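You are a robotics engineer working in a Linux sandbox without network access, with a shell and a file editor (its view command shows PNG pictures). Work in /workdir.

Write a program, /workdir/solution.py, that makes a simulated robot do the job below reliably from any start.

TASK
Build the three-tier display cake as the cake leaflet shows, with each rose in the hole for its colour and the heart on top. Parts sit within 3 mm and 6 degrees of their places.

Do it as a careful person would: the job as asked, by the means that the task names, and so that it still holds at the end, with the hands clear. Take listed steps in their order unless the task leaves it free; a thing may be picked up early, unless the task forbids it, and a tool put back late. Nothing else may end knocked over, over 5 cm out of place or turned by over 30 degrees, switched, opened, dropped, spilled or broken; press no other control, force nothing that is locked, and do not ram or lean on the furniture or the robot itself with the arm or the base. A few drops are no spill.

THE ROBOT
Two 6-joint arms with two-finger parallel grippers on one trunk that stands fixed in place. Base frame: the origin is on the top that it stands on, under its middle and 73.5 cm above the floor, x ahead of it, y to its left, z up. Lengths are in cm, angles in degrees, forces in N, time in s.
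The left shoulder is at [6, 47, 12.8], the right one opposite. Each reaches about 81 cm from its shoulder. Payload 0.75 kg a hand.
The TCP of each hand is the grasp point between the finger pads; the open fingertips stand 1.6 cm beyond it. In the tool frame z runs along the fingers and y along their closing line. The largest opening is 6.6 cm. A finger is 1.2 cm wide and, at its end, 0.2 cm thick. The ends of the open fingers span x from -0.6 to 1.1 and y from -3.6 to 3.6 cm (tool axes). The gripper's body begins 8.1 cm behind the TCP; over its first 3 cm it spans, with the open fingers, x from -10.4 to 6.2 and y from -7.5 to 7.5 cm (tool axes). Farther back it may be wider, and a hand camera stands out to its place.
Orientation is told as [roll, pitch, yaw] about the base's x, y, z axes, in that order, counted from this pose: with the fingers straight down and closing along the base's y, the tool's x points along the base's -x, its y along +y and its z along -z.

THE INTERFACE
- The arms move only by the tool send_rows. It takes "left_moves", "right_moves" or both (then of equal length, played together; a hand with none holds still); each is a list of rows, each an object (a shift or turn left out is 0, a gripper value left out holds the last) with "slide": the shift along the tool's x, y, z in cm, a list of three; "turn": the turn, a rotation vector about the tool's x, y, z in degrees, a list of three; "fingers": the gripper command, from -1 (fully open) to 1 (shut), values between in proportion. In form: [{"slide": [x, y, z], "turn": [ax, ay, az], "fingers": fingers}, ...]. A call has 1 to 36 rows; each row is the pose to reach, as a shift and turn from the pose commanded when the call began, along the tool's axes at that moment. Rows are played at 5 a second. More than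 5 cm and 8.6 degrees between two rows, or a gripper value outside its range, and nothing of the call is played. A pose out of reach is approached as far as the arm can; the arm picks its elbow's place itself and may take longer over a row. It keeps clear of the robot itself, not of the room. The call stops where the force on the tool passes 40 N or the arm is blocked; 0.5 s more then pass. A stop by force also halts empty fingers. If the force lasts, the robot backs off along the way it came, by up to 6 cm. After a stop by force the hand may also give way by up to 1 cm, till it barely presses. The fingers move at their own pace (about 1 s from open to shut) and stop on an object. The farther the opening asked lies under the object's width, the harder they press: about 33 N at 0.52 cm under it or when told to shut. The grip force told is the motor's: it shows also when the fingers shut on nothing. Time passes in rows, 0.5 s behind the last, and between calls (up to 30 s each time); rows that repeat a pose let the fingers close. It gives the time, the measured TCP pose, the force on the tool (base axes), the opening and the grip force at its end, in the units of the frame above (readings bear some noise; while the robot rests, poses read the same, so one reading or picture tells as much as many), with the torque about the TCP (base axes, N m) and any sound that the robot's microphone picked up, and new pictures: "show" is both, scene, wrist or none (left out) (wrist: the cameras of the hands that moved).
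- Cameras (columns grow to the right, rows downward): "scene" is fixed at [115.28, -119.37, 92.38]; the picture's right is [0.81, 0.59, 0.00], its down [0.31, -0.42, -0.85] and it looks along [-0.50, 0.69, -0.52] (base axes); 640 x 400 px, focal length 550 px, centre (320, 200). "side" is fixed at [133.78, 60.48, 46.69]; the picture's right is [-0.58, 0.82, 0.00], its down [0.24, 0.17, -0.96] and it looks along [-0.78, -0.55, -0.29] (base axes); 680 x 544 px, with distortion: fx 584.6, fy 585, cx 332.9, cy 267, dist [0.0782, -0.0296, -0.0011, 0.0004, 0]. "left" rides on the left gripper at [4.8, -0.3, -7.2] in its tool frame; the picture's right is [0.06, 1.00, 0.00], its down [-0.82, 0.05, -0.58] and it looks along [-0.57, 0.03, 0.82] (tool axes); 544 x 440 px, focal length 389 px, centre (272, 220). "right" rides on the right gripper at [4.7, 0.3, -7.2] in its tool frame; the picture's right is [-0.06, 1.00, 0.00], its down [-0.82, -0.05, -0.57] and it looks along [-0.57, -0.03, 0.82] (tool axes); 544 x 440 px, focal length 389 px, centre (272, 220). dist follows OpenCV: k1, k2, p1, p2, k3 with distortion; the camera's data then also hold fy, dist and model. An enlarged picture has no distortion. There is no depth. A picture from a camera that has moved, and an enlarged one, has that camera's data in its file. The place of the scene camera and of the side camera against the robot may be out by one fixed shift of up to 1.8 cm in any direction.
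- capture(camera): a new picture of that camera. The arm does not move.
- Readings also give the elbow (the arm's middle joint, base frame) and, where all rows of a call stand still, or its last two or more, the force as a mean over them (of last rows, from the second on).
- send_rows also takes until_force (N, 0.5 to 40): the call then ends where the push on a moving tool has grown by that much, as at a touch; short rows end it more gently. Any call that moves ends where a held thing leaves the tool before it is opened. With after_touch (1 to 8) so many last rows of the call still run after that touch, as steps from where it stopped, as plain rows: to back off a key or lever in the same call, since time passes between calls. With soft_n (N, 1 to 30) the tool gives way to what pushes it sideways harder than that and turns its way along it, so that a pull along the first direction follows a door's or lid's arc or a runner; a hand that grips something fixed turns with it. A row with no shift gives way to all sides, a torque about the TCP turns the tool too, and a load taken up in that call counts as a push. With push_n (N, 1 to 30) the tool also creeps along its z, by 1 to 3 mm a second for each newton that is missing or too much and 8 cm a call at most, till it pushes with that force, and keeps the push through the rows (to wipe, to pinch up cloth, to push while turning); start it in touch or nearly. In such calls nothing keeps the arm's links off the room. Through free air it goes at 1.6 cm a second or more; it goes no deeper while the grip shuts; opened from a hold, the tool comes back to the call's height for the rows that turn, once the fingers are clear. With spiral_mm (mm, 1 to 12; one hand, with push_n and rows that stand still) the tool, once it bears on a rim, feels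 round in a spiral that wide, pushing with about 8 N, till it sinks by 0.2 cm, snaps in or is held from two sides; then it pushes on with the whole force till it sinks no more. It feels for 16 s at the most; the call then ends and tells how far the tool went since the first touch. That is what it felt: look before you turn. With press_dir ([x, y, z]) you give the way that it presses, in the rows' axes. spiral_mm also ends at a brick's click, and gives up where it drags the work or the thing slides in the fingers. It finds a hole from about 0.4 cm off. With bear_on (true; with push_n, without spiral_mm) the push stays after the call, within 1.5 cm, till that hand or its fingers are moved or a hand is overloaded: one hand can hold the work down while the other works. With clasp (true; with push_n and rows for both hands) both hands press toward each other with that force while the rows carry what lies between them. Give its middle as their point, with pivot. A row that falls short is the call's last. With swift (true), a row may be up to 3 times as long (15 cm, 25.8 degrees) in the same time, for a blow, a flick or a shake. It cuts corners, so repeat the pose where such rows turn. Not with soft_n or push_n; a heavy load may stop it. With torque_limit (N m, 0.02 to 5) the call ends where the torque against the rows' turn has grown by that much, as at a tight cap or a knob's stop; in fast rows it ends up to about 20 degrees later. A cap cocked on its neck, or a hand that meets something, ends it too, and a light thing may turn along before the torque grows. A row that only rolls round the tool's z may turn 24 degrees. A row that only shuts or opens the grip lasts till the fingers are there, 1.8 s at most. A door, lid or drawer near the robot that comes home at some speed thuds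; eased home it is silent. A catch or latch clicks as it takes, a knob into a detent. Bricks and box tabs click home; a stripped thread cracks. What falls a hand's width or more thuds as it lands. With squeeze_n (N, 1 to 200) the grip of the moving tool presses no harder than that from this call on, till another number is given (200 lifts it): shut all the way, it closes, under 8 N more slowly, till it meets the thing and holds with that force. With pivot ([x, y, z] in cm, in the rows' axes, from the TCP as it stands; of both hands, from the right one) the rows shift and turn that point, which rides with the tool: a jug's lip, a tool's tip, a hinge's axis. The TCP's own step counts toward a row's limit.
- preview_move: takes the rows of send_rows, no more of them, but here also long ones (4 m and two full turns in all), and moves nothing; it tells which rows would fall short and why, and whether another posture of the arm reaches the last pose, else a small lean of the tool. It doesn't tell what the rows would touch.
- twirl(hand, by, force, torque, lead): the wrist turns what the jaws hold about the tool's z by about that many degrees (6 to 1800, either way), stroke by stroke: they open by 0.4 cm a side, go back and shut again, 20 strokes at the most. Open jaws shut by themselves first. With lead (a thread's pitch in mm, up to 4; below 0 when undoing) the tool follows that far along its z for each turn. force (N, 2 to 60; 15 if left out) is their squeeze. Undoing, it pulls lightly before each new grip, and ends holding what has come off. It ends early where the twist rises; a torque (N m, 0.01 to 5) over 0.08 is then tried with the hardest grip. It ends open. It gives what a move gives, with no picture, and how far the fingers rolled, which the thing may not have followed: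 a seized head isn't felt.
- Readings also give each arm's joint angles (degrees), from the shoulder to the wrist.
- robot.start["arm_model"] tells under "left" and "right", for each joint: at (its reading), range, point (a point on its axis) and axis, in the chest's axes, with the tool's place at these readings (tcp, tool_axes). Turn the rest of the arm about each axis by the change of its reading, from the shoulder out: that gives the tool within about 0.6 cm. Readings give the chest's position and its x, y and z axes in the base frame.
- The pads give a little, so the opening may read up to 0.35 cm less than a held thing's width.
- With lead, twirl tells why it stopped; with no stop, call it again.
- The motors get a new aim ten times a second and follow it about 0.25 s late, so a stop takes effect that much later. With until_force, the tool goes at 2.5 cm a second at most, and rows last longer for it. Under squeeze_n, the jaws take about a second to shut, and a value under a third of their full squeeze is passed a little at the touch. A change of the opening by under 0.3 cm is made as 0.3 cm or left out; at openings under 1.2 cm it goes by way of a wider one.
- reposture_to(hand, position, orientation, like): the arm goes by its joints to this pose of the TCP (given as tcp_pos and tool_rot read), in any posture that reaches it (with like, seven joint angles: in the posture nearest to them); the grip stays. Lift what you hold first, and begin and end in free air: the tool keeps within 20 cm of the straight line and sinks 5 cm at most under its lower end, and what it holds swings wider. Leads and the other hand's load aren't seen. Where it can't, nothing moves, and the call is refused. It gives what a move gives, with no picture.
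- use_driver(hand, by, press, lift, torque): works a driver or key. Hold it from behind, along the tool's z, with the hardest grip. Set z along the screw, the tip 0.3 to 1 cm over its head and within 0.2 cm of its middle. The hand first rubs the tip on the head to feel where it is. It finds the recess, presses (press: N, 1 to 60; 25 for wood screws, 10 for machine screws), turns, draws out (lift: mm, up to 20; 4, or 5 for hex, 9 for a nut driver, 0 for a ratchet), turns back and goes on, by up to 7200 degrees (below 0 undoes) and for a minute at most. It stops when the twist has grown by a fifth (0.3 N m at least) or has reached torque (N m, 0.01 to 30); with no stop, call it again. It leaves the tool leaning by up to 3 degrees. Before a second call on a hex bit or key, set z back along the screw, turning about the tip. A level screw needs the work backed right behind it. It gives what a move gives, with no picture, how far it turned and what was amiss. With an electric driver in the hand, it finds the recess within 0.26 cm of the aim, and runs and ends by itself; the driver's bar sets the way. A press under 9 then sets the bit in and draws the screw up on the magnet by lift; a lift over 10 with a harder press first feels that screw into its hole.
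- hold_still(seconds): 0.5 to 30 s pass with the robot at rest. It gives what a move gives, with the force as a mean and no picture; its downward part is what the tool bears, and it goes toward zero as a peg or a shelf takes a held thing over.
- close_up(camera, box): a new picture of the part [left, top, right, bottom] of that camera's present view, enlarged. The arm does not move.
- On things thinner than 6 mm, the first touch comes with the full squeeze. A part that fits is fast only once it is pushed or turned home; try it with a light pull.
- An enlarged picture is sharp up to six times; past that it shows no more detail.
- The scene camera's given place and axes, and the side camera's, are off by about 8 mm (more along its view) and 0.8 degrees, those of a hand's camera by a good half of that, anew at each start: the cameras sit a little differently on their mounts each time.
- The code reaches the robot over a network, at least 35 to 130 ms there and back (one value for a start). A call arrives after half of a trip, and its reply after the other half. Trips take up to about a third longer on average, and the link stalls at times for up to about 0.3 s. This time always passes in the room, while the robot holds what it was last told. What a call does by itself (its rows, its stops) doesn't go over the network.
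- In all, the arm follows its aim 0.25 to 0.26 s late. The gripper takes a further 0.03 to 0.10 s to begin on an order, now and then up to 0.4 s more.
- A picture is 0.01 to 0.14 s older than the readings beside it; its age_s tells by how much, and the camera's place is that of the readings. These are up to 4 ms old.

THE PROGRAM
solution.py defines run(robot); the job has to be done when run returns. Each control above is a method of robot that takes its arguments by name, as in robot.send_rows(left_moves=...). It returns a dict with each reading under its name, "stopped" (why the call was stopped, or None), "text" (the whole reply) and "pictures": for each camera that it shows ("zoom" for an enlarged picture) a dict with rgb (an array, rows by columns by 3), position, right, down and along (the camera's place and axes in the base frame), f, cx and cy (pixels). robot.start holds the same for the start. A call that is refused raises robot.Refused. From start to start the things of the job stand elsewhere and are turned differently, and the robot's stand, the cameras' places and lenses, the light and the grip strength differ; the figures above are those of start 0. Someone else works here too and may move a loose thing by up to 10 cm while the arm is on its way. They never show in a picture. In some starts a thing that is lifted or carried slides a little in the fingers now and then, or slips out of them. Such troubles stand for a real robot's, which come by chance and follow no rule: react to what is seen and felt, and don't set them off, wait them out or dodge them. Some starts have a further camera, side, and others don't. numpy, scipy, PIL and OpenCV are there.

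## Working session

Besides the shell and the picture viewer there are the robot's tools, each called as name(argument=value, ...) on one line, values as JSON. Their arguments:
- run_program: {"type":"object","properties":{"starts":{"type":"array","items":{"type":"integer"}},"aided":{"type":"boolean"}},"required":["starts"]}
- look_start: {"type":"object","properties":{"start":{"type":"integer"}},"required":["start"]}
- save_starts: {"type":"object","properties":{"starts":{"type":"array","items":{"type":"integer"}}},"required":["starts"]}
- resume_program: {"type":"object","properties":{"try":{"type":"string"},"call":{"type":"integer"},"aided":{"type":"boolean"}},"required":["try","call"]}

Start 0 reads:
time_s: 0.0
left_tcp_pos: [32.5, 13.89, 24.35]
left_tool_rot: [1.1, 0.9, -0.3]
left_ft_force: [0.9, 0.5, 0.3]
left_moment: [0.0, 0.01, 0.01]
left_gripper_width: 6.59
left_gripper_force: 0.1
left_joint angles: [51.3, 14.2, 0.0, 68.3, 0.0, 98.9, 51.0]
left_elbow: [14.19, 36.69, 40.41]
right_tcp_pos: [34.07, -70.24, 27.31]
right_tool_rot: [0.9, 1.3, -0.3]
right_ft_force: [-1.2, 0.6, 0.3]
right_moment: [-0.01, 0.03, -0.01]
right_gripper_width: 6.59
right_gripper_force: 0.0
right_joint angles: [-39.5, 2.8, 0.0, 78.0, -0.1, 100.9, -39.3]
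right_elbow: [11.7, -51.69, 42.5]
chest position: [-0.01, -0.01, 12.8]
chest axes: [[1.0, -0.0004, 0.0], [0.0004, 1.0, 0.0], [0.0, 0.0, 1.0]]
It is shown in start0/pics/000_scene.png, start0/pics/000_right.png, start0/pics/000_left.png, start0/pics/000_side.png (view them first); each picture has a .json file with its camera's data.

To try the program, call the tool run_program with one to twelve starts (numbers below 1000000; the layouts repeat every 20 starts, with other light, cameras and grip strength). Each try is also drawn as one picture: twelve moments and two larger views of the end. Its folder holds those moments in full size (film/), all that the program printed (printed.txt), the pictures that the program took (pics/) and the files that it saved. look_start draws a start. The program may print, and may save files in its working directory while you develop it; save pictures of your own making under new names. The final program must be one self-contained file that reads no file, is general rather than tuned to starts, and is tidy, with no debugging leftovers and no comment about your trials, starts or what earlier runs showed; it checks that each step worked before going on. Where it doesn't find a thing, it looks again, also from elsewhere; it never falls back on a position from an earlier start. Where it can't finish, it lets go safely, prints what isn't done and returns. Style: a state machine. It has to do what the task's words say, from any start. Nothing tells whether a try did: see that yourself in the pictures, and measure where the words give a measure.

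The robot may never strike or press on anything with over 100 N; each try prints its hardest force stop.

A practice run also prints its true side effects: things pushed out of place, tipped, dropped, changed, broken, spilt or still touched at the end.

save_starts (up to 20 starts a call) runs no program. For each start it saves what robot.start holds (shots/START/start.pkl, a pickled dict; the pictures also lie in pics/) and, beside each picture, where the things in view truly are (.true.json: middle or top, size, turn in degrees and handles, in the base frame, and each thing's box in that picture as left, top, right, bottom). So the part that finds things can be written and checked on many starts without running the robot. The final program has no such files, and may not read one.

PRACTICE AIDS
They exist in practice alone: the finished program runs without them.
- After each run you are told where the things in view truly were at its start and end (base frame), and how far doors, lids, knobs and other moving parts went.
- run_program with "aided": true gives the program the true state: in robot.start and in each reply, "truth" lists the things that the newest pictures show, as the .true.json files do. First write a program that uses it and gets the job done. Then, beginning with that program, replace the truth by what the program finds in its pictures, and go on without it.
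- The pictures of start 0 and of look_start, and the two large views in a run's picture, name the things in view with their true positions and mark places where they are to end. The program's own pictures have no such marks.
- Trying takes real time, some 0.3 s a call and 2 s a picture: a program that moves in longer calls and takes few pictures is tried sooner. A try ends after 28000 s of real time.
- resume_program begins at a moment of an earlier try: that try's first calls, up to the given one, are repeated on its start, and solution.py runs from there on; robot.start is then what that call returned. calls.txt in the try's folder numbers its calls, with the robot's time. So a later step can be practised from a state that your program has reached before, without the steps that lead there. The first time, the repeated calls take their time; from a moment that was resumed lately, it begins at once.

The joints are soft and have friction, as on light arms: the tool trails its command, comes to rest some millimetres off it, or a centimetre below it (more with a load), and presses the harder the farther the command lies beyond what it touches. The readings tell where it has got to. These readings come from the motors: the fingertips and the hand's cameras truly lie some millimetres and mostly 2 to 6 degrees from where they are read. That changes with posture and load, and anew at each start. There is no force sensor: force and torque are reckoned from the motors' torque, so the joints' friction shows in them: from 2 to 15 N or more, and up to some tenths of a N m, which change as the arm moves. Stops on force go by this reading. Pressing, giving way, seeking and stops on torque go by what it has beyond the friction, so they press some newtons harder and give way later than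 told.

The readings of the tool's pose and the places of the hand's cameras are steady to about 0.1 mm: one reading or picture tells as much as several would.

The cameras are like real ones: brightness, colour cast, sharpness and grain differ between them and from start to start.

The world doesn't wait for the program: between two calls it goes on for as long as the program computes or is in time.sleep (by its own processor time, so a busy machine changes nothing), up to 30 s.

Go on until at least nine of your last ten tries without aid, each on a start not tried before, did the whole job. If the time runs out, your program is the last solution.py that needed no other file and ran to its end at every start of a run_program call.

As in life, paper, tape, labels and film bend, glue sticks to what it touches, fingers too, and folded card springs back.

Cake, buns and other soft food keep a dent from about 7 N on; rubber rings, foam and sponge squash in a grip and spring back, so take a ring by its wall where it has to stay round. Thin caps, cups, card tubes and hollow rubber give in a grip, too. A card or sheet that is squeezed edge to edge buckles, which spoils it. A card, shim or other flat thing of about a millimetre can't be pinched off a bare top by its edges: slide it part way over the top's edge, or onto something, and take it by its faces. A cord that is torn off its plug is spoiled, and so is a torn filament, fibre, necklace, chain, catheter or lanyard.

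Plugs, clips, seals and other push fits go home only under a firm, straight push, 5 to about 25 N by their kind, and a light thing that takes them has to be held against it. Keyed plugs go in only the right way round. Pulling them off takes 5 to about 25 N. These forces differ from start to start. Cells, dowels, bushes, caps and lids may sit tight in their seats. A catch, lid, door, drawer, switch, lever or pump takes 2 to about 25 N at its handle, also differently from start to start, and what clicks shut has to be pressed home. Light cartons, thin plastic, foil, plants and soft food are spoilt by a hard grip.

```bash
cd /workdir; ls -laR . | head -60; cat start0/pics/*.json; python3 -V; nproc; free -g
```

```text
.:
total 16
drwxr-xr-x  4 agent agent 4096 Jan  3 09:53 .
drwxr-xr-x 22 root  root  4096 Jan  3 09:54 ..
drwxr-xr-x  2 agent agent 4096 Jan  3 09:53 pics
drwxr-xr-x  3 agent agent 4096 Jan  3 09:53 start0

./pics:
total 8
drwxr-xr-x 2 agent agent 4096 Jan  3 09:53 .
drwxr-xr-x 4 agent agent 4096 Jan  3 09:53 ..

./start0:
total 12
drwxr-xr-x 3 agent agent 4096 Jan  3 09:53 .
drwxr-xr-x 4 agent agent 4096 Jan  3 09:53 ..
drwxr-xr-x 2 agent agent 4096 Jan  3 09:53 pics

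./start0/pics:
total 1720
drwxr-xr-x 2 agent agent   4096 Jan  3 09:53 .
drwxr-xr-x 3 agent agent   4096 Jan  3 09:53 ..
-rw-r--r-- 1 agent agent    192 Jan  1  1970 000_left.json
-rw-r--r-- 1 agent agent 285780 Jan  1  1970 000_left.png
-rw-r--r-- 1 agent agent    194 Jan  1  1970 000_right.json
-rw-r--r-- 1 agent agent 366508 Jan  1  1970 000_right.png
-rw-r--r-- 1 agent agent    197 Jan  1  1970 000_scene.json
-rw-r--r-- 1 agent agent 442323 Jan  1  1970 000_scene.png
-rw-r--r-- 1 agent agent    274 Jan  1  1970 000_side.json
-rw-r--r-- 1 agent agent 638486 Jan  1  1970 000_side.png
{"position": [27.8, 13.46, 31.52], "right": [-0.0532, 0.9984, 0.02], "down": [0.8253, 0.0326, 0.5637], "along": [0.5622, 0.0465, -0.8257], "f": 388.6, "cx": 272.0, "cy": 220.0, "age_s": 0.037}{"position": [29.3, -70.06, 34.58], "right": [0.0655, 0.9978, 0.0155], "down": [0.829, -0.063, 0.5558], "along": [0.5555, -0.0236, -0.8312], "f": 388.6, "cx": 272.0, "cy": 220.0, "age_s": 0.041}{"position": [115.28, -119.37, 92.38], "right": [0.8065, 0.5912, 0.0], "down": [0.3091, -0.4217, -0.8524], "along": [-0.5039, 0.6875, -0.5229], "f": 549.5, "cx": 320.0, "cy": 200.0, "age_s": 0.038}{"position": [133.78, 60.48, 46.69], "right": [-0.5751, 0.8181, 0.0], "down": [0.2362, 0.166, -0.9574], "along": [-0.7832, -0.5506, -0.2887], "f": 584.6, "cx": 332.9, "cy": 267.0, "fy": 585.0, "dist": [0.0782, -0.0296, -0.0011, 0.0004, 0], "model": "radial", "age_s": 0.021}Python 3.13.15
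2
               total        used        free      shared  buff/cache   available
Mem:               3           0           3           0           0           3
Swap:              0           0           0
```

View /workdir/start0/pics/000_scene.png

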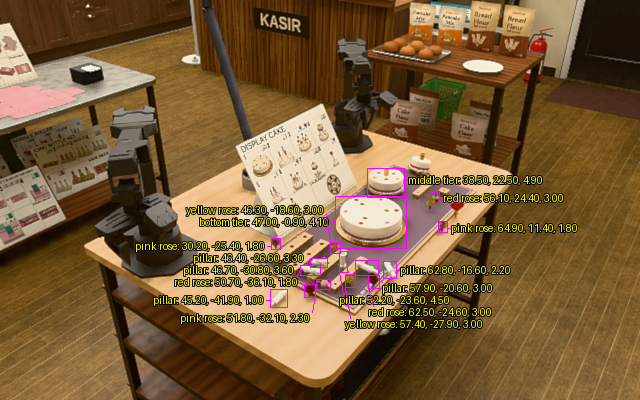

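View /workdir/start0/pics/000_right.png

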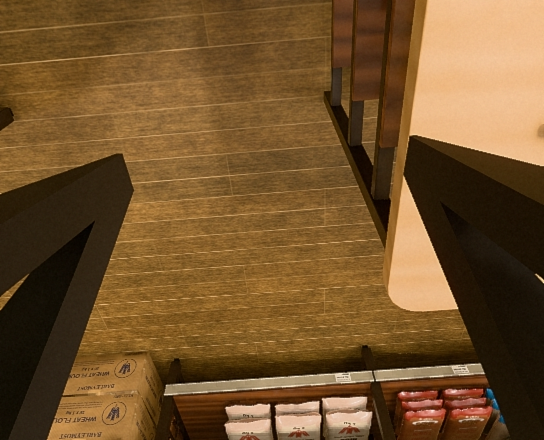

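View /workdir/start0/pics/000_left.png

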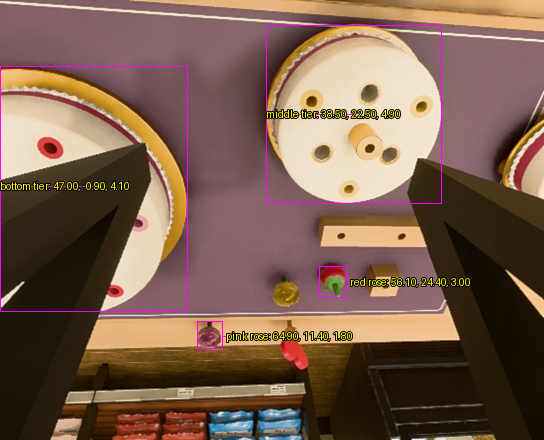

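View /workdir/start0/pics/000_side.png

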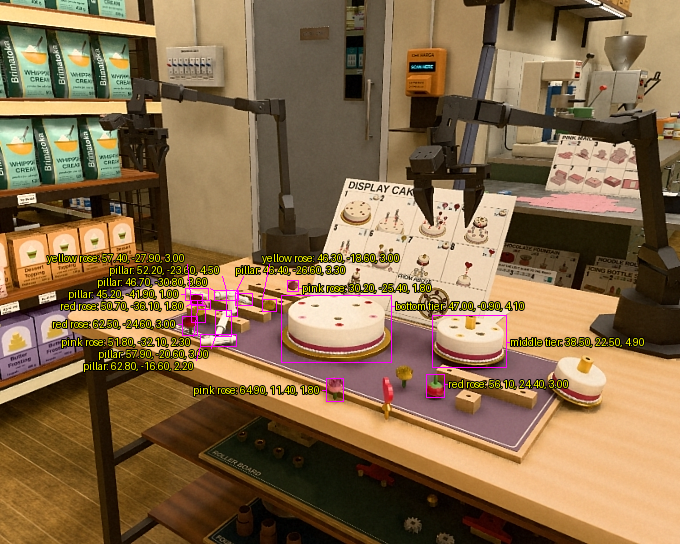

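save_starts(starts=[0,1,2,3,4,5,6,7,8,9,10,11,12,13,14,15,16,17,18,19])

```text
shots/0: start.pkl, pics/000_scene.true.json, pics/000_right.true.json, pics/000_left.true.json, pics/000_side.true.json
shots/1: start.pkl, pics/000_scene.true.json, pics/000_right.true.json, pics/000_left.true.json, pics/000_side.true.json
shots/2: start.pkl, pics/000_scene.true.json, pics/000_right.true.json, pics/000_left.true.json, pics/000_side.true.json
shots/3: start.pkl, pics/000_scene.true.json, pics/000_right.true.json, pics/000_left.true.json, pics/000_side.true.json
shots/4: start.pkl, pics/000_scene.true.json, pics/000_right.true.json, pics/000_left.true.json, pics/000_side.true.json
shots/5: start.pkl, pics/000_scene.true.json, pics/000_right.true.json, pics/000_left.true.json, pics/000_side.true.json
shots/6: start.pkl, pics/000_scene.true.json, pics/000_right.true.json, pics/000_left.true.json, pics/000_side.true.json
shots/7: start.pkl, pics/000_scene.true.json, pics/000_right.true.json, pics/000_left.true.json, pics/000_side.true.json
shots/8: start.pkl, pics/000_scene.true.json, pics/000_right.true.json, pics/000_left.true.json, pics/000_side.true.json
shots/9: start.pkl, pics/000_scene.true.json, pics/000_right.true.json, pics/000_left.true.json, pics/000_side.true.json
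shots/10: start.pkl, pics/000_scene.true.json, pics/000_right.true.json, pics/000_left.true.json, pics/000_side.true.json
shots/11: start.pkl, pics/000_scene.true.json, pics/000_right.true.json, pics/000_left.true.json, pics/000_side.true.json
shots/12: start.pkl, pics/000_scene.true.json, pics/000_right.true.json, pics/000_left.true.json, pics/000_side.true.json
shots/13: start.pkl, pics/000_scene.true.json, pics/000_right.true.json, pics/000_left.true.json, pics/000_side.true.json
shots/14: start.pkl, pics/000_scene.true.json, pics/000_right.true.json, pics/000_left.true.json, pics/000_side.true.json
shots/15: start.pkl, pics/000_scene.true.json, pics/000_right.true.json, pics/000_left.true.json, pics/000_side.true.json
shots/16: start.pkl, pics/000_scene.true.json, pics/000_right.true.json, pics/000_left.true.json, pics/000_side.true.json
shots/17: start.pkl, pics/000_scene.true.json, pics/000_right.true.json, pics/000_left.true.json, pics/000_side.true.json
shots/18: start.pkl, pics/000_scene.true.json, pics/000_right.true.json, pics/000_left.true.json, pics/000_side.true.json
shots/19: start.pkl, pics/000_scene.true.json, pics/000_right.true.json, pics/000_left.true.json, pics/000_side.true.json
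```

look_start(start=1)

```text
time_s: 0.0
left_tcp_pos: [27.72, 7.99, 27.74]
left_tool_rot: [1.1, 0.7, -0.5]
left_ft_force: [-0.8, -0.1, 0.7]
left_moment: [0.01, 0.01, 0.01]
left_gripper_width: 6.59
left_gripper_force: 0.1
left_joint angles: [60.9, 21.4, 0.0, 50.8, 0.1, 109.1, 60.4]
left_elbow: [14.11, 32.6, 38.49]
right_tcp_pos: [31.11, -16.67, 26.6]
right_tool_rot: [-1.0, 0.7, 0.3]
right_ft_force: [0.3, 0.1, -0.1]
right_moment: [0.0, 0.03, 0.01]
right_gripper_width: 6.59
right_gripper_force: 0.1
right_joint angles: [50.4, 8.4, 0.0, 72.1, -0.1, 100.8, 50.1]
right_elbow: [12.49, -39.1, 41.58]
chest position: [-0.0, -0.0, 12.8]
chest axes: [[1.0, -0.0004, 0.0], [0.0004, 1.0, 0.0], [0.0, 0.0, 1.0]]
pictures: runs/002_start1/pics/000_scene.png, runs/002_start1/pics/000_right.png, runs/002_start1/pics/000_left.png, runs/002_start1/pics/000_side.png
```

```bash
cd /workdir; ls shots/0 shots/0/pics runs/*; cat shots/0/pics/000_scene.true.json; echo; python3 -c "
import pickle
d=pickle.load(open('shots/0/start.pkl','rb'))
for k,v in d.items():
    if k=='pictures':
        for c,p in v.items(): print(c,{a:(b if a!='rgb' else b.shape) for a,b in p.items()})
    else: print(k,':',v)
"; pip list 2>/dev/null
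```

```text
runs/002_start1:
pics

shots/0:
pics
start.pkl

shots/0/pics:
000_left.json
000_left.png
000_left.true.json
000_right.json
000_right.png
000_right.true.json
000_scene.json
000_scene.png
000_scene.true.json
000_side.json
000_side.png
000_side.true.json
{"time_s": 0.0, "things": [{"name": "bottom tier", "centre": [47.0, -0.9, 4.1], "size": [21.2, 21.2, 5.8], "yaw": 69.0, "tilt": 0, "foot_top_z": [1.2, 7.0], "box": [335, 196, 406, 248]}, {"name": "pillar", "centre": [46.7, -30.8, 3.6], "size": [2.0, 2.0, 6.5], "yaw": -113.0, "tilt": 78, "foot_top_z": [1.6, 5.6], "box": [300, 265, 320, 275]}, {"name": "pillar", "centre": [57.9, -20.6, 3.0], "size": [2.0, 2.0, 6.5], "yaw": -26.0, "tilt": 65, "foot_top_z": [0.4, 5.5], "box": [355, 260, 378, 275]}, {"name": "pillar", "centre": [45.2, -41.9, 1.0], "size": [2.0, 2.0, 6.5], "yaw": 5.0, "tilt": 90, "foot_top_z": [-0.3, 2.3], "box": [270, 289, 287, 307]}, {"name": "pillar", "centre": [46.4, -26.6, 3.3], "size": [2.0, 2.0, 6.5], "yaw": -16.0, "tilt": 57, "foot_top_z": [0.6, 6.0], "box": [310, 258, 327, 267]}, {"name": "pillar", "centre": [52.2, -23.6, 4.5], "size": [2.0, 2.0, 6.5], "yaw": 88.0, "tilt": 0, "foot_top_z": [1.2, 7.7], "box": [339, 251, 347, 272]}, {"name": "red rose", "centre": [62.5, -24.6, 3.0], "size": [2.6, 2.6, 3.7], "yaw": -82.0, "tilt": 0, "foot_top_z": [1.2, 4.9], "box": [368, 275, 379, 288]}, {"name": "red rose", "centre": [50.7, -36.1, 1.8], "size": [2.6, 2.6, 3.7], "yaw": -91.0, "tilt": 0, "foot_top_z": [0.0, 3.7], "box": [304, 284, 315, 297]}, {"name": "middle tier", "centre": [38.5, 22.5, 4.9], "size": [12.8, 12.8, 7.3], "yaw": 90.0, "tilt": 0, "foot_top_z": [1.2, 8.5], "box": [367, 168, 404, 197]}, {"name": "red rose", "centre": [56.1, 24.4, 3.0], "size": [2.6, 2.6, 3.7], "yaw": -63.0, "tilt":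 180, "foot_top_z": [1.2, 4.9], "box": [431, 192, 439, 203]}, {"name": "pink rose", "centre": [51.8, -32.1, 2.3], "size": [2.6, 2.6, 3.7], "yaw": -61.0, "tilt": 85, "foot_top_z": [0.6, 4.1], "box": [316, 279, 330, 289]}, {"name": "pink rose", "centre": [30.2, -25.4, 1.8], "size": [2.6, 2.6, 3.7], "yaw": 66.0, "tilt": 0, "foot_top_z": [0.0, 3.7], "box": [271, 238, 280, 249]}, {"name": "pillar", "centre": [62.8, -16.6, 2.2], "size": [2.0, 2.0, 6.5], "yaw": -129.0, "tilt": 90, "foot_top_z": [0.9, 3.5], "box": [383, 261, 396, 278]}, {"name": "pink rose", "centre": [64.9, 11.4, 1.8], "size": [2.6, 2.6, 3.7], "yaw": -11.0, "tilt": 0, "foot_top_z": [0.0, 3.7], "box": [438, 221, 447, 232]}, {"name": "yellow rose", "centre": [46.3, -18.6, 3.0], "size": [2.6, 2.6, 3.7], "yaw": -103.0, "tilt": 0, "foot_top_z": [1.2, 4.9], "box": [330, 242, 340, 253]}, {"name": "yellow rose", "centre": [57.4, -27.9, 3.0], "size": [2.6, 2.6, 3.7], "yaw": -76.0, "tilt": 0, "foot_top_z": [1.2, 4.9], "box": [345, 274, 355, 287]}]}
stopped : None
text : time_s: 0.0
left_tcp_pos: [32.5, 13.89, 24.35]
left_tool_rot: [1.1, 0.9, -0.3]
left_ft_force: [0.9, 0.5, 0.3]
left_moment: [0.0, 0.01, 0.01]
left_gripper_width: 6.59
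left_gripper_force: 0.1
left_joint angles: [51.3, 14.2, 0.0, 68.3, 0.0, 98.9, 51.0]
left_elbow: [14.19, 36.69, 40.41]
right_tcp_pos: [34.07, -70.24, 27.31]
right_tool_rot: [0.9, 1.3, -0.3]
right_ft_force: [-1.2, 0.6, 0.3]
right_moment: [-0.01, 0.03, -0.01]
right_gripper_width: 6.59
right_gripper_force: 0.0
right_joint angles: [-39.5, 2.8, 0.0, 78.0, -0.1, 100.9, -39.3]
right_elbow: [11.7, -51.69, 42.5]
chest position: [-0.01, -0.01, 12.8]
chest axes: [[1.0, -0.0004, 0.0], [0.0004, 1.0, 0.0], [0.0, 0.0, 1.0]]
time_s : 0.0
left_tcp_pos : [32.5, 13.89, 24.35]
left_tool_rot : [1.1, 0.9, -0.3]
left_ft_force : [0.9, 0.5, 0.3]
left_moment : [0.0, 0.01, 0.01]
left_gripper_width : 6.59
left_gripper_force : 0.1
left_joint angles : [51.3, 14.2, 0.0, 68.3, 0.0, 98.9, 51.0]
left_elbow : [14.19, 36.69, 40.41]
right_tcp_pos : [34.07, -70.24, 27.31]
right_tool_rot : [0.9, 1.3, -0.3]
right_ft_force : [-1.2, 0.6, 0.3]
right_moment : [-0.01, 0.03, -0.01]
right_gripper_width : 6.59
right_gripper_force : 0.0
right_joint angles : [-39.5, 2.8, 0.0, 78.0, -0.1, 100.9, -39.3]
right_elbow : [11.7, -51.69, 42.5]
chest position : [-0.01, -0.01, 12.8]
chest axes : [[1.0, -0.0004, 0.0], [0.0004, 1.0, 0.0], [0.0, 0.0, 1.0]]
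scene {'position': array([ 115.28, -119.37,   92.38]), 'right': array([0.8065, 0.5912, 0.    ]), 'down': array([ 0.3091, -0.4217, -0.8524]), 'along': array([-0.5039,  0.6875, -0.5229]), 'f': 549.5, 'cx': 320.0, 'cy': 200.0, 'age_s': 0.038, 'rgb': (400, 640, 3)}
right {'position': array([ 29.3 , -70.06,  34.58]), 'right': array([0.0655, 0.9978, 0.0155]), 'down': array([ 0.829 , -0.063 ,  0.5558]), 'along': array([ 0.5555, -0.0236, -0.8312]), 'f': 388.6, 'cx': 272.0, 'cy': 220.0, 'age_s': 0.041, 'rgb': (440, 544, 3)}
left {'position': array([27.8 , 13.46, 31.52]), 'right': array([-0.0532,  0.9984,  0.02  ]), 'down': array([0.8253, 0.0326, 0.5637]), 'along': array([ 0.5622,  0.0465, -0.8257]), 'f': 388.6, 'cx': 272.0, 'cy': 220.0, 'age_s': 0.037, 'rgb': (440, 544, 3)}
side {'position': array([133.78,  60.48,  46.69]), 'right': array([-0.5751,  0.8181,  0.    ]), 'down': array([ 0.2362,  0.166 , -0.9574]), 'along': array([-0.7832, -0.5506, -0.2887]), 'f': 584.6, 'cx': 332.9, 'cy': 267.0, 'fy': 585.0, 'dist': array([ 0.0782, -0.0296, -0.0011,  0.0004,  0.    ]), 'model': 'radial', 'age_s': 0.021, 'rgb': (544, 680, 3)}
arm_model : {'left': {'at': [51.31, 14.22, 0.0, 68.33, 0.03, 98.87, 50.95], 'range': [[-175.0, 175.0], [-104.0, 70.0], [0.0, 0.0], [2.0, 178.0], [-175.0, 175.0], [-105.0, 126.0], [-175.0, 175.0]], 'point': [[6.0, 47.0, -4.8], [6.0, 47.0, 0.0], [6.0, 47.0, 0.0], [14.21, 36.74, 27.62], [26.61, 21.26, 30.22], [32.81, 13.52, 31.51], [32.64, 13.72, 21.04]], 'axis': [[0.0, 0.0, -1.0], [0.7806, 0.6251, 0.0], [0.0, 0.0, 0.0], [0.7806, 0.6251, 0.0], [-0.6198, 0.774, -0.1297], [0.7806, 0.625, -0.0006], [0.0159, -0.019, 0.9997]], 'slides': [False, False, False, False, False, False, False], 'tcp': [32.5, 13.9, 11.54], 'tool_axes': [[-0.9999, 0.0055, 0.0152], [0.0057, 0.9998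, 0.0189], [-0.0151, 0.019, -0.9997]]}, 'right': {'at': [-39.52, 2.8, 0.0, 77.98, -0.14, 100.85, -39.33], 'range': [[-175.0, 175.0], [-104.0, 70.0], [0.0, 0.0], [2.0, 178.0], [-175.0, 175.0], [-105.0, 126.0], [-175.0, 175.0]], 'point': [[6.0, -47.0, -4.8], [6.0, -47.0, 0.0], [6.0, -47.0, 0.0], [11.72, -51.72, 29.68], [26.95, -64.28, 32.88], [34.56, -70.56, 34.48], [34.32, -70.39, 24.01]], 'axis': [[0.0, 0.0, 1.0], [0.6363, 0.7714, 0.0], [0.0, 0.0, 0.0], [0.6363, 0.7714, 0.0], [0.7615, -0.6281, 0.1602], [0.6366, 0.7712, -0.0024], [-0.0235, 0.0163, -0.9996]], 'slides': [False, False, False, False, False, False, False], 'tcp': [34.1, -70.24, 14.52], 'tool_axes': [[-0.9997, 0.0043, 0.0228], [0.0047, 0.9999, 0.0162], [-0.0227, 0.0163, -0.9996]]}}
```

View /workdir/runs/002_start1/pics/000_scene.png

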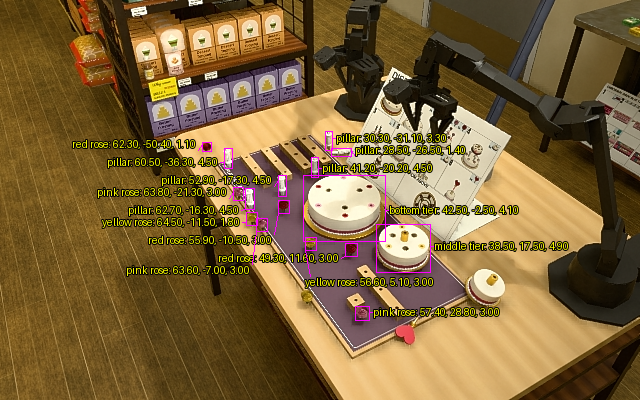

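View /workdir/runs/002_start1/pics/000_side.png

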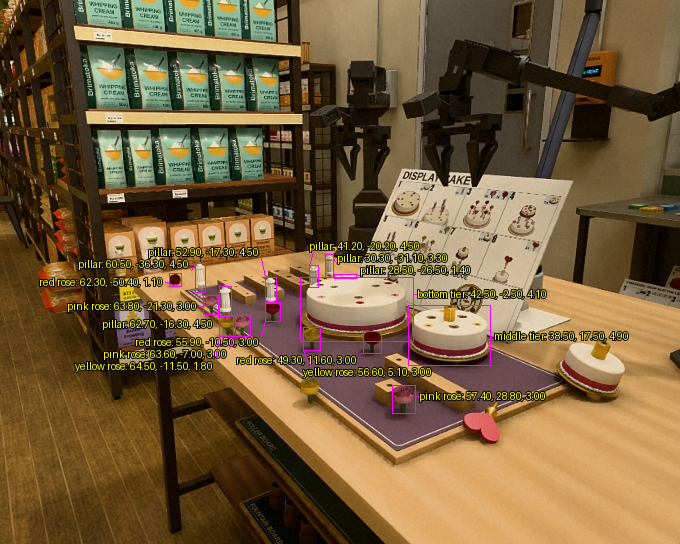

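```bash
cd /workdir; mkdir -p v; python3 -c "
from PIL import Image
for k in range(2):
    W=Image.new('RGB',(640*3,400*4))
    for i in range(10):
        im=Image.open(f'shots/{k*10+i}/pics/000_scene.png'); W.paste(im,((i%3)*640,(i//3)*400))
    W.save(f'v/scenes{k}.png')
"
```

```text
(no output)
```

View /workdir/v/scenes0.png

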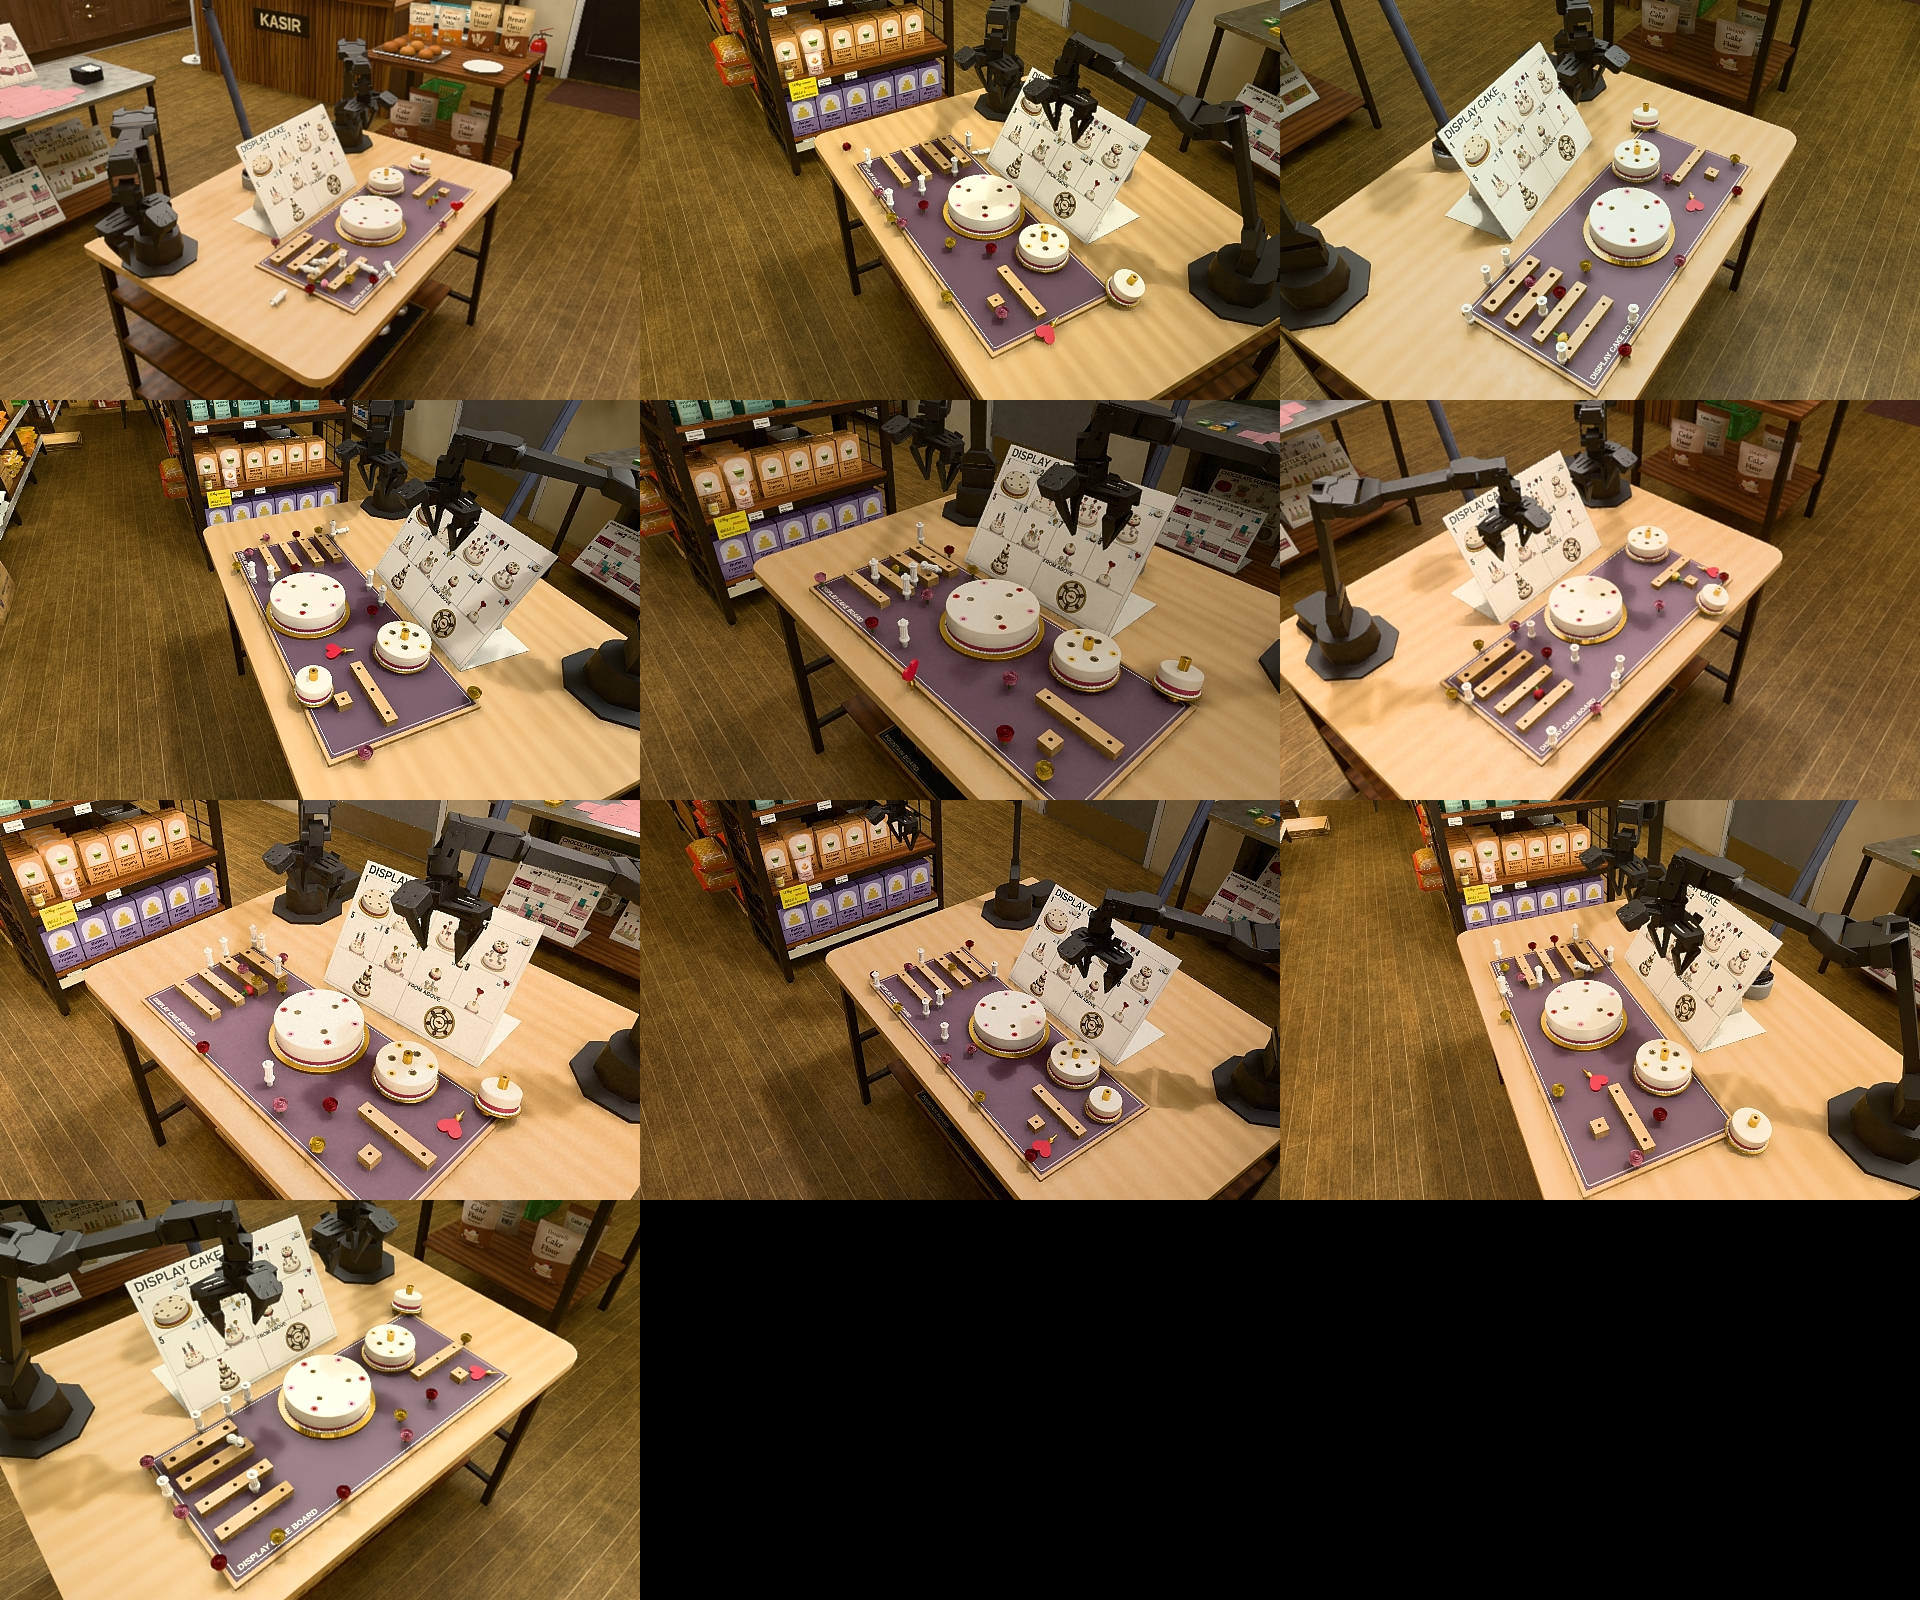

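```bash
cd /workdir; cat > solution.py <<'E'
import numpy as np, pickle
from PIL import Image
def run(robot):
    print(robot.start.keys())
    print(robot.start.get('truth'))
    print([m for m in dir(robot) if not m.startswith('_')])
    boxes=[('side',[320,170,520,330]),('side',[335,185,435,265]),('side',[420,190,520,270]),('side',[320,225,420,305]),('side',[405,235,505,315]),
      ('side',[270,270,400,380]),('side',[420,290,520,380]),('side',[540,340,620,420]),('side',[310,350,450,430]),('side',[170,270,290,360]),
      ('left',[260,20,450,210]),('left',[180,240,420,400])]
    for i,(c,b) in enumerate(boxes):
        r=robot.close_up(camera=c,box=b)
        p=r['pictures']['zoom']
        print(i,{k:(v if k!='rgb' else v.shape) for k,v in p.items()}, r.get('time_s'), r.keys())
        print(r.get('truth'))
E
```

```text
(no output)
```

run_program(starts=[0], aided=true)

```text
start 0: the program ran to its end; ended at 1 s after 12 calls; force stops 0; side effects: none; picture: runs/003_start0/film.png
truly, at the start (base frame, cm): bottom tier middle [47.0, -0.9, 4.1], turned 69.0 degrees; pillar middle [46.7, -30.8, 3.6], turned -113.0 degrees; pillar middle [57.9, -20.6, 3.0], turned -26.0 degrees; pillar middle [45.2, -41.9, 1.0], turned 5.0 degrees; pillar middle [46.4, -26.6, 3.3], turned -16.0 degrees; pillar middle [52.2, -23.6, 4.5], turned 88.0 degrees; red rose middle [62.5, -24.6, 3.0], turned -82.0 degrees; red rose middle [50.7, -36.1, 1.8], turned -91.0 degrees; middle tier middle [38.5, 22.5, 4.9], turned 90.0 degrees; red rose middle [56.1, 24.4, 3.0], turned -63.0 degrees; pink rose middle [51.8, -32.1, 2.3], turned -61.0 degrees; pink rose middle [30.2, -25.4, 1.8], turned 66.0 degrees; pillar middle [62.8, -16.6, 2.2], turned -129.0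 degrees; pink rose middle [64.9, 11.4, 1.8], turned -11.0 degrees; yellow rose middle [46.3, -18.6, 3.0], turned -103.0 degrees; yellow rose middle [57.4, -27.9, 3.0], turned -76.0 degrees
truly, at the end (base frame, cm): bottom tier middle [47.0, -0.9, 4.1], turned 69.0 degrees; pillar middle [46.7, -30.8, 3.6], turned -113.0 degrees; pillar middle [57.9, -20.6, 3.0], turned -26.0 degrees; pillar middle [45.2, -41.9, 1.0], turned 5.0 degrees; pillar middle [46.4, -26.6, 3.3], turned -16.0 degrees; pillar middle [52.2, -23.6, 4.5], turned 88.0 degrees; red rose middle [62.5, -24.6, 3.0], turned -82.0 degrees; red rose middle [50.7, -36.1, 1.8], turned -91.0 degrees; middle tier middle [38.5, 22.5, 4.9], turned 90.0 degrees; red rose middle [56.1, 24.4, 3.0], turned -63.0 degrees; pink rose middle [51.8, -32.1, 2.3], turned -61.0 degrees; pink rose middle [30.2, -25.4, 1.8], turned 66.0 degrees; pillar middle [62.8, -16.6, 2.2], turned -129.0 degrees; pink rose middle [64.9, 11.4, 1.8], turned -11.0 degrees; yellow rose middle [46.3, -18.6, 3.0], turned -103.0 degrees; yellow rose middle [57.4, -27.9, 3.0], turned -76.0 degrees
 3.0], 'size': [2.6, 2.6, 3.7], 'yaw': -76.0, 'tilt': 0, 'foot_top_z': [1.2, 4.9]}]
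11 {'position': array([27.8 , 13.46, 31.52]), 'right': array([-0.0536,  0.9984,  0.0191]), 'down': array([0.8248, 0.0335, 0.5643]), 'along': array([ 0.5628,  0.046 , -0.8253]), 'f': 880.8, 'cx': 208.5, 'cy': -6.7, 'age_s': 0.034, 'rgb': (440, 544, 3)} None dict_keys(['stopped', 'text', '2.27 times; it has an f, cx and cy of its own', 'truth', 'pictures'])
[{'name': 'bottom tier', 'centre': [47.0, -0.9, 4.1], 'size': [21.2, 21.2, 5.8], 'yaw': 69.0, 'tilt': 0, 'foot_top_z': [1.2, 7.0]}, {'name': 'pillar', 'centre': [46.7, -30.8, 3.6], 'size': [2.0, 2.0, 6.5], 'yaw': -113.0, 'tilt': 78, 'foot_top_z': [1.6, 5.6]}, {'name': 'pillar', 'centre': [57.9, -20.6, 3.0], 'size': [2.0, 2.0, 6.5], 'yaw': -26.0, 'tilt': 65, 'foot_top_z': [0.4, 5.5]}, {'name': 'pillar', 'centre': [45.2, -41.9, 1.0], 'size': [2.0, 2.0, 6.5], 'yaw': 5.0, 'tilt': 90, 'foot_top_z': [-0.3, 2.3]}, {'name': 'pillar', 'centre': [46.4, -26.6, 3.3], 'size': [2.0, 2.0, 6.5], 'yaw': -16.0, 'tilt': 57, 'foot_top_z': [0.6, 6.0]}, {'name': 'pillar', 'centre': [52.2, -23.6, 4.5], 'size': [2.0, 2.0, 6.5], 'yaw': 88.0, 'tilt': 0, 'foot_top_z': [1.2, 7.7]}, {'name': 'red rose', 'centre': [62.5, -24.6, 3.0], 'size': [2.6, 2.6, 3.7], 'yaw': -82.0, 'tilt': 0, 'foot_top_z': [1.2, 4.9]}, {'name': 'red rose', 'centre': [50.7, -36.1, 1.8], 'size': [2.6, 2.6, 3.7], 'yaw': -91.0, 'tilt': 0, 'foot_top_z': [0.0, 3.7]}, {'name': 'middle tier', 'centre': [38.5, 22.5, 4.9], 'size': [12.8, 12.8, 7.3], 'yaw': 90.0, 'tilt': 0, 'foot_top_z': [1.2, 8.5]}, {'name': 'red rose', 'centre': [56.1, 24.4, 3.0], 'size': [2.6, 2.6, 3.7], 'yaw': -63.0, 'tilt': 180, 'foot_top_z': [1.2, 4.9]}, {'name': 'pink rose', 'centre': [51.8, -32.1, 2.3], 'size': [2.6, 2.6, 3.7], 'yaw': -61.0, 'tilt': 85, 'foot_top_z': [0.6, 4.1]}, {'name': 'pink rose', 'centre':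 [30.2, -25.4, 1.8], 'size': [2.6, 2.6, 3.7], 'yaw': 66.0, 'tilt': 0, 'foot_top_z': [0.0, 3.7]}, {'name': 'pillar', 'centre': [62.8, -16.6, 2.2], 'size': [2.0, 2.0, 6.5], 'yaw': -129.0, 'tilt': 90, 'foot_top_z': [0.9, 3.5]}, {'name': 'pink rose', 'centre': [64.9, 11.4, 1.8], 'size': [2.6, 2.6, 3.7], 'yaw': -11.0, 'tilt': 0, 'foot_top_z': [0.0, 3.7]}, {'name': 'yellow rose', 'centre': [46.3, -18.6, 3.0], 'size': [2.6, 2.6, 3.7], 'yaw': -103.0, 'tilt': 0, 'foot_top_z': [1.2, 4.9]}, {'name': 'yellow rose', 'centre': [57.4, -27.9, 3.0], 'size': [2.6, 2.6, 3.7], 'yaw': -76.0, 'tilt': 0, 'foot_top_z': [1.2, 4.9]}]
```

```bash
cd /workdir; ls -R runs/003_start0; cut -c1-400 runs/003_start0/printed.txt | head -8; cat runs/003_start0/calls.txt; python3 -c "
from PIL import Image
import glob
fs=sorted(glob.glob('runs/003_start0/pics/*zoom*.png'))
print(fs)
W=Image.new('RGB',(680*2,544*2))
for i,f in enumerate(fs[1:5]): W.paste(Image.open(f),((i%2)*680,(i//2)*544))
W.save('v/a.png')
W=Image.new('RGB',(680*3,544*3))
for i,f in enumerate([fs[0]]+fs[5:]): W.paste(Image.open(f),((i%3)*680,(i//3)*544))
W.save('v/b.png')
"
```

```text
runs/003_start0:
calls.txt
film
film.png
pics
printed.txt
solution.py

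runs/003_start0/film:
00_0s.png
01_0s.png
02_0s.png
03_0s.png
04_0s.png
05_0s.png
06_1s.png
07_1s.png
08_1s.png
09_1s.png
10_1s.png
11_1s.png

runs/003_start0/pics:
000_left.json
000_left.png
000_right.json
000_right.png
000_scene.json
000_scene.png
000_side.json
000_side.png
001_zoom.json
001_zoom.png
002_zoom.json
002_zoom.png
003_zoom.json
003_zoom.png
004_zoom.json
004_zoom.png
005_zoom.json
005_zoom.png
006_zoom.json
006_zoom.png
007_zoom.json
007_zoom.png
008_zoom.json
008_zoom.png
009_zoom.json
009_zoom.png
010_zoom.json
010_zoom.png
011_zoom.json
011_zoom.png
012_zoom.json
012_zoom.png
dict_keys(['stopped', 'text', 'time_s', 'left_tcp_pos', 'left_tool_rot', 'left_ft_force', 'left_moment', 'left_gripper_width', 'left_gripper_force', 'left_joint angles', 'left_elbow', 'right_tcp_pos', 'right_tool_rot', 'right_ft_force', 'right_moment', 'right_gripper_width', 'right_gripper_force', 'right_joint angles', 'right_elbow', 'chest position', 'chest axes', 'truth', 'pictures', 'arm_model'
[{'name': 'bottom tier', 'centre': [47.0, -0.9, 4.1], 'size': [21.2, 21.2, 5.8], 'yaw': 69.0, 'tilt': 0, 'foot_top_z': [1.2, 7.0]}, {'name': 'pillar', 'centre': [46.7, -30.8, 3.6], 'size': [2.0, 2.0, 6.5], 'yaw': -113.0, 'tilt': 78, 'foot_top_z': [1.6, 5.6]}, {'name': 'pillar', 'centre': [57.9, -20.6, 3.0], 'size': [2.0, 2.0, 6.5], 'yaw': -26.0, 'tilt': 65, 'foot_top_z': [0.4, 5.5]}, {'name': 'pil
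['Refused', 'start']
0 {'position': array([133.78,  60.48,  46.69]), 'right': array([-0.5751,  0.8181,  0.    ]), 'down': array([ 0.2362,  0.166 , -0.9574]), 'along': array([-0.7832, -0.5506, -0.2887]), 'f': 1996.9, 'cx': 45.0, 'cy': 330.2, 'age_s': 0.034, 'rgb': (545, 680, 3)} None dict_keys(['stopped', 'text', '3.42 times; it has an f, cx and cy of its own', 'truth', 'pictures'])
[{'name': 'bottom tier', 'centre': [47.0, -0.9, 4.1], 'size': [21.2, 21.2, 5.8], 'yaw': 69.0, 'tilt': 0, 'foot_top_z': [1.2, 7.0]}, {'name': 'pillar', 'centre': [46.7, -30.8, 3.6], 'size': [2.0, 2.0, 6.5], 'yaw': -113.0, 'tilt': 78, 'foot_top_z': [1.6, 5.6]}, {'name': 'pillar', 'centre': [57.9, -20.6, 3.0], 'size': [2.0, 2.0, 6.5], 'yaw': -26.0, 'tilt': 65, 'foot_top_z': [0.4, 5.5]}, {'name': 'pil
1 {'position': array([133.78,  60.48,  46.69]), 'right': array([-0.5751,  0.8181,  0.    ]), 'down': array([ 0.2362,  0.166 , -0.9574]), 'along': array([-0.7832, -0.5506, -0.2887]), 'f': 3987.6, 'cx': -14.5, 'cy': 558.0, 'age_s': 0.034, 'rgb': (545, 680, 3)} None dict_keys(['stopped', 'text', '6.82 times; it has an f, cx and cy of its own', 'truth', 'pictures'])
[{'name': 'bottom tier', 'centre': [47.0, -0.9, 4.1], 'size': [21.2, 21.2, 5.8], 'yaw': 69.0, 'tilt': 0, 'foot_top_z': [1.2, 7.0]}, {'name': 'pillar', 'centre': [46.7, -30.8, 3.6], 'size': [2.0, 2.0, 6.5], 'yaw': -113.0, 'tilt': 78, 'foot_top_z': [1.6, 5.6]}, {'name': 'pillar', 'centre': [57.9, -20.6, 3.0], 'size': [2.0, 2.0, 6.5], 'yaw': -26.0, 'tilt': 65, 'foot_top_z': [0.4, 5.5]}, {'name': 'pil
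2 {'position': array([133.78,  60.48,  46.69]), 'right': array([-0.5751,  0.8181,  0.    ]), 'down': array([ 0.2362,  0.166 , -0.9574]), 'along': array([-0.7832, -0.5506, -0.2887]), 'f': 4001.9, 'cx': -592.4, 'cy': 524.7, 'age_s': 0.023, 'rgb': (545, 680, 3)} None dict_keys(['stopped', 'text', '6.85 times; it has an f, cx and cy of its own', 'truth', 'pictures'])
1 0.1 s close_up
2 0.2 s close_up
3 0.3 s close_up
4 0.4 s close_up
5 0.5 s close_up
6 0.6 s close_up
7 0.7 s close_up
8 0.8 s close_up
9 0.9 s close_up
10 1.0 s close_up
11 1.1 s close_up
12 1.2 s close_up
['runs/003_start0/pics/001_zoom.png', 'runs/003_start0/pics/002_zoom.png', 'runs/003_start0/pics/003_zoom.png', 'runs/003_start0/pics/004_zoom.png', 'runs/003_start0/pics/005_zoom.png', 'runs/003_start0/pics/006_zoom.png', 'runs/003_start0/pics/007_zoom.png', 'runs/003_start0/pics/008_zoom.png', 'runs/003_start0/pics/009_zoom.png', 'runs/003_start0/pics/010_zoom.png', 'runs/003_start0/pics/011_zoom.png', 'runs/003_start0/pics/012_zoom.png']
```

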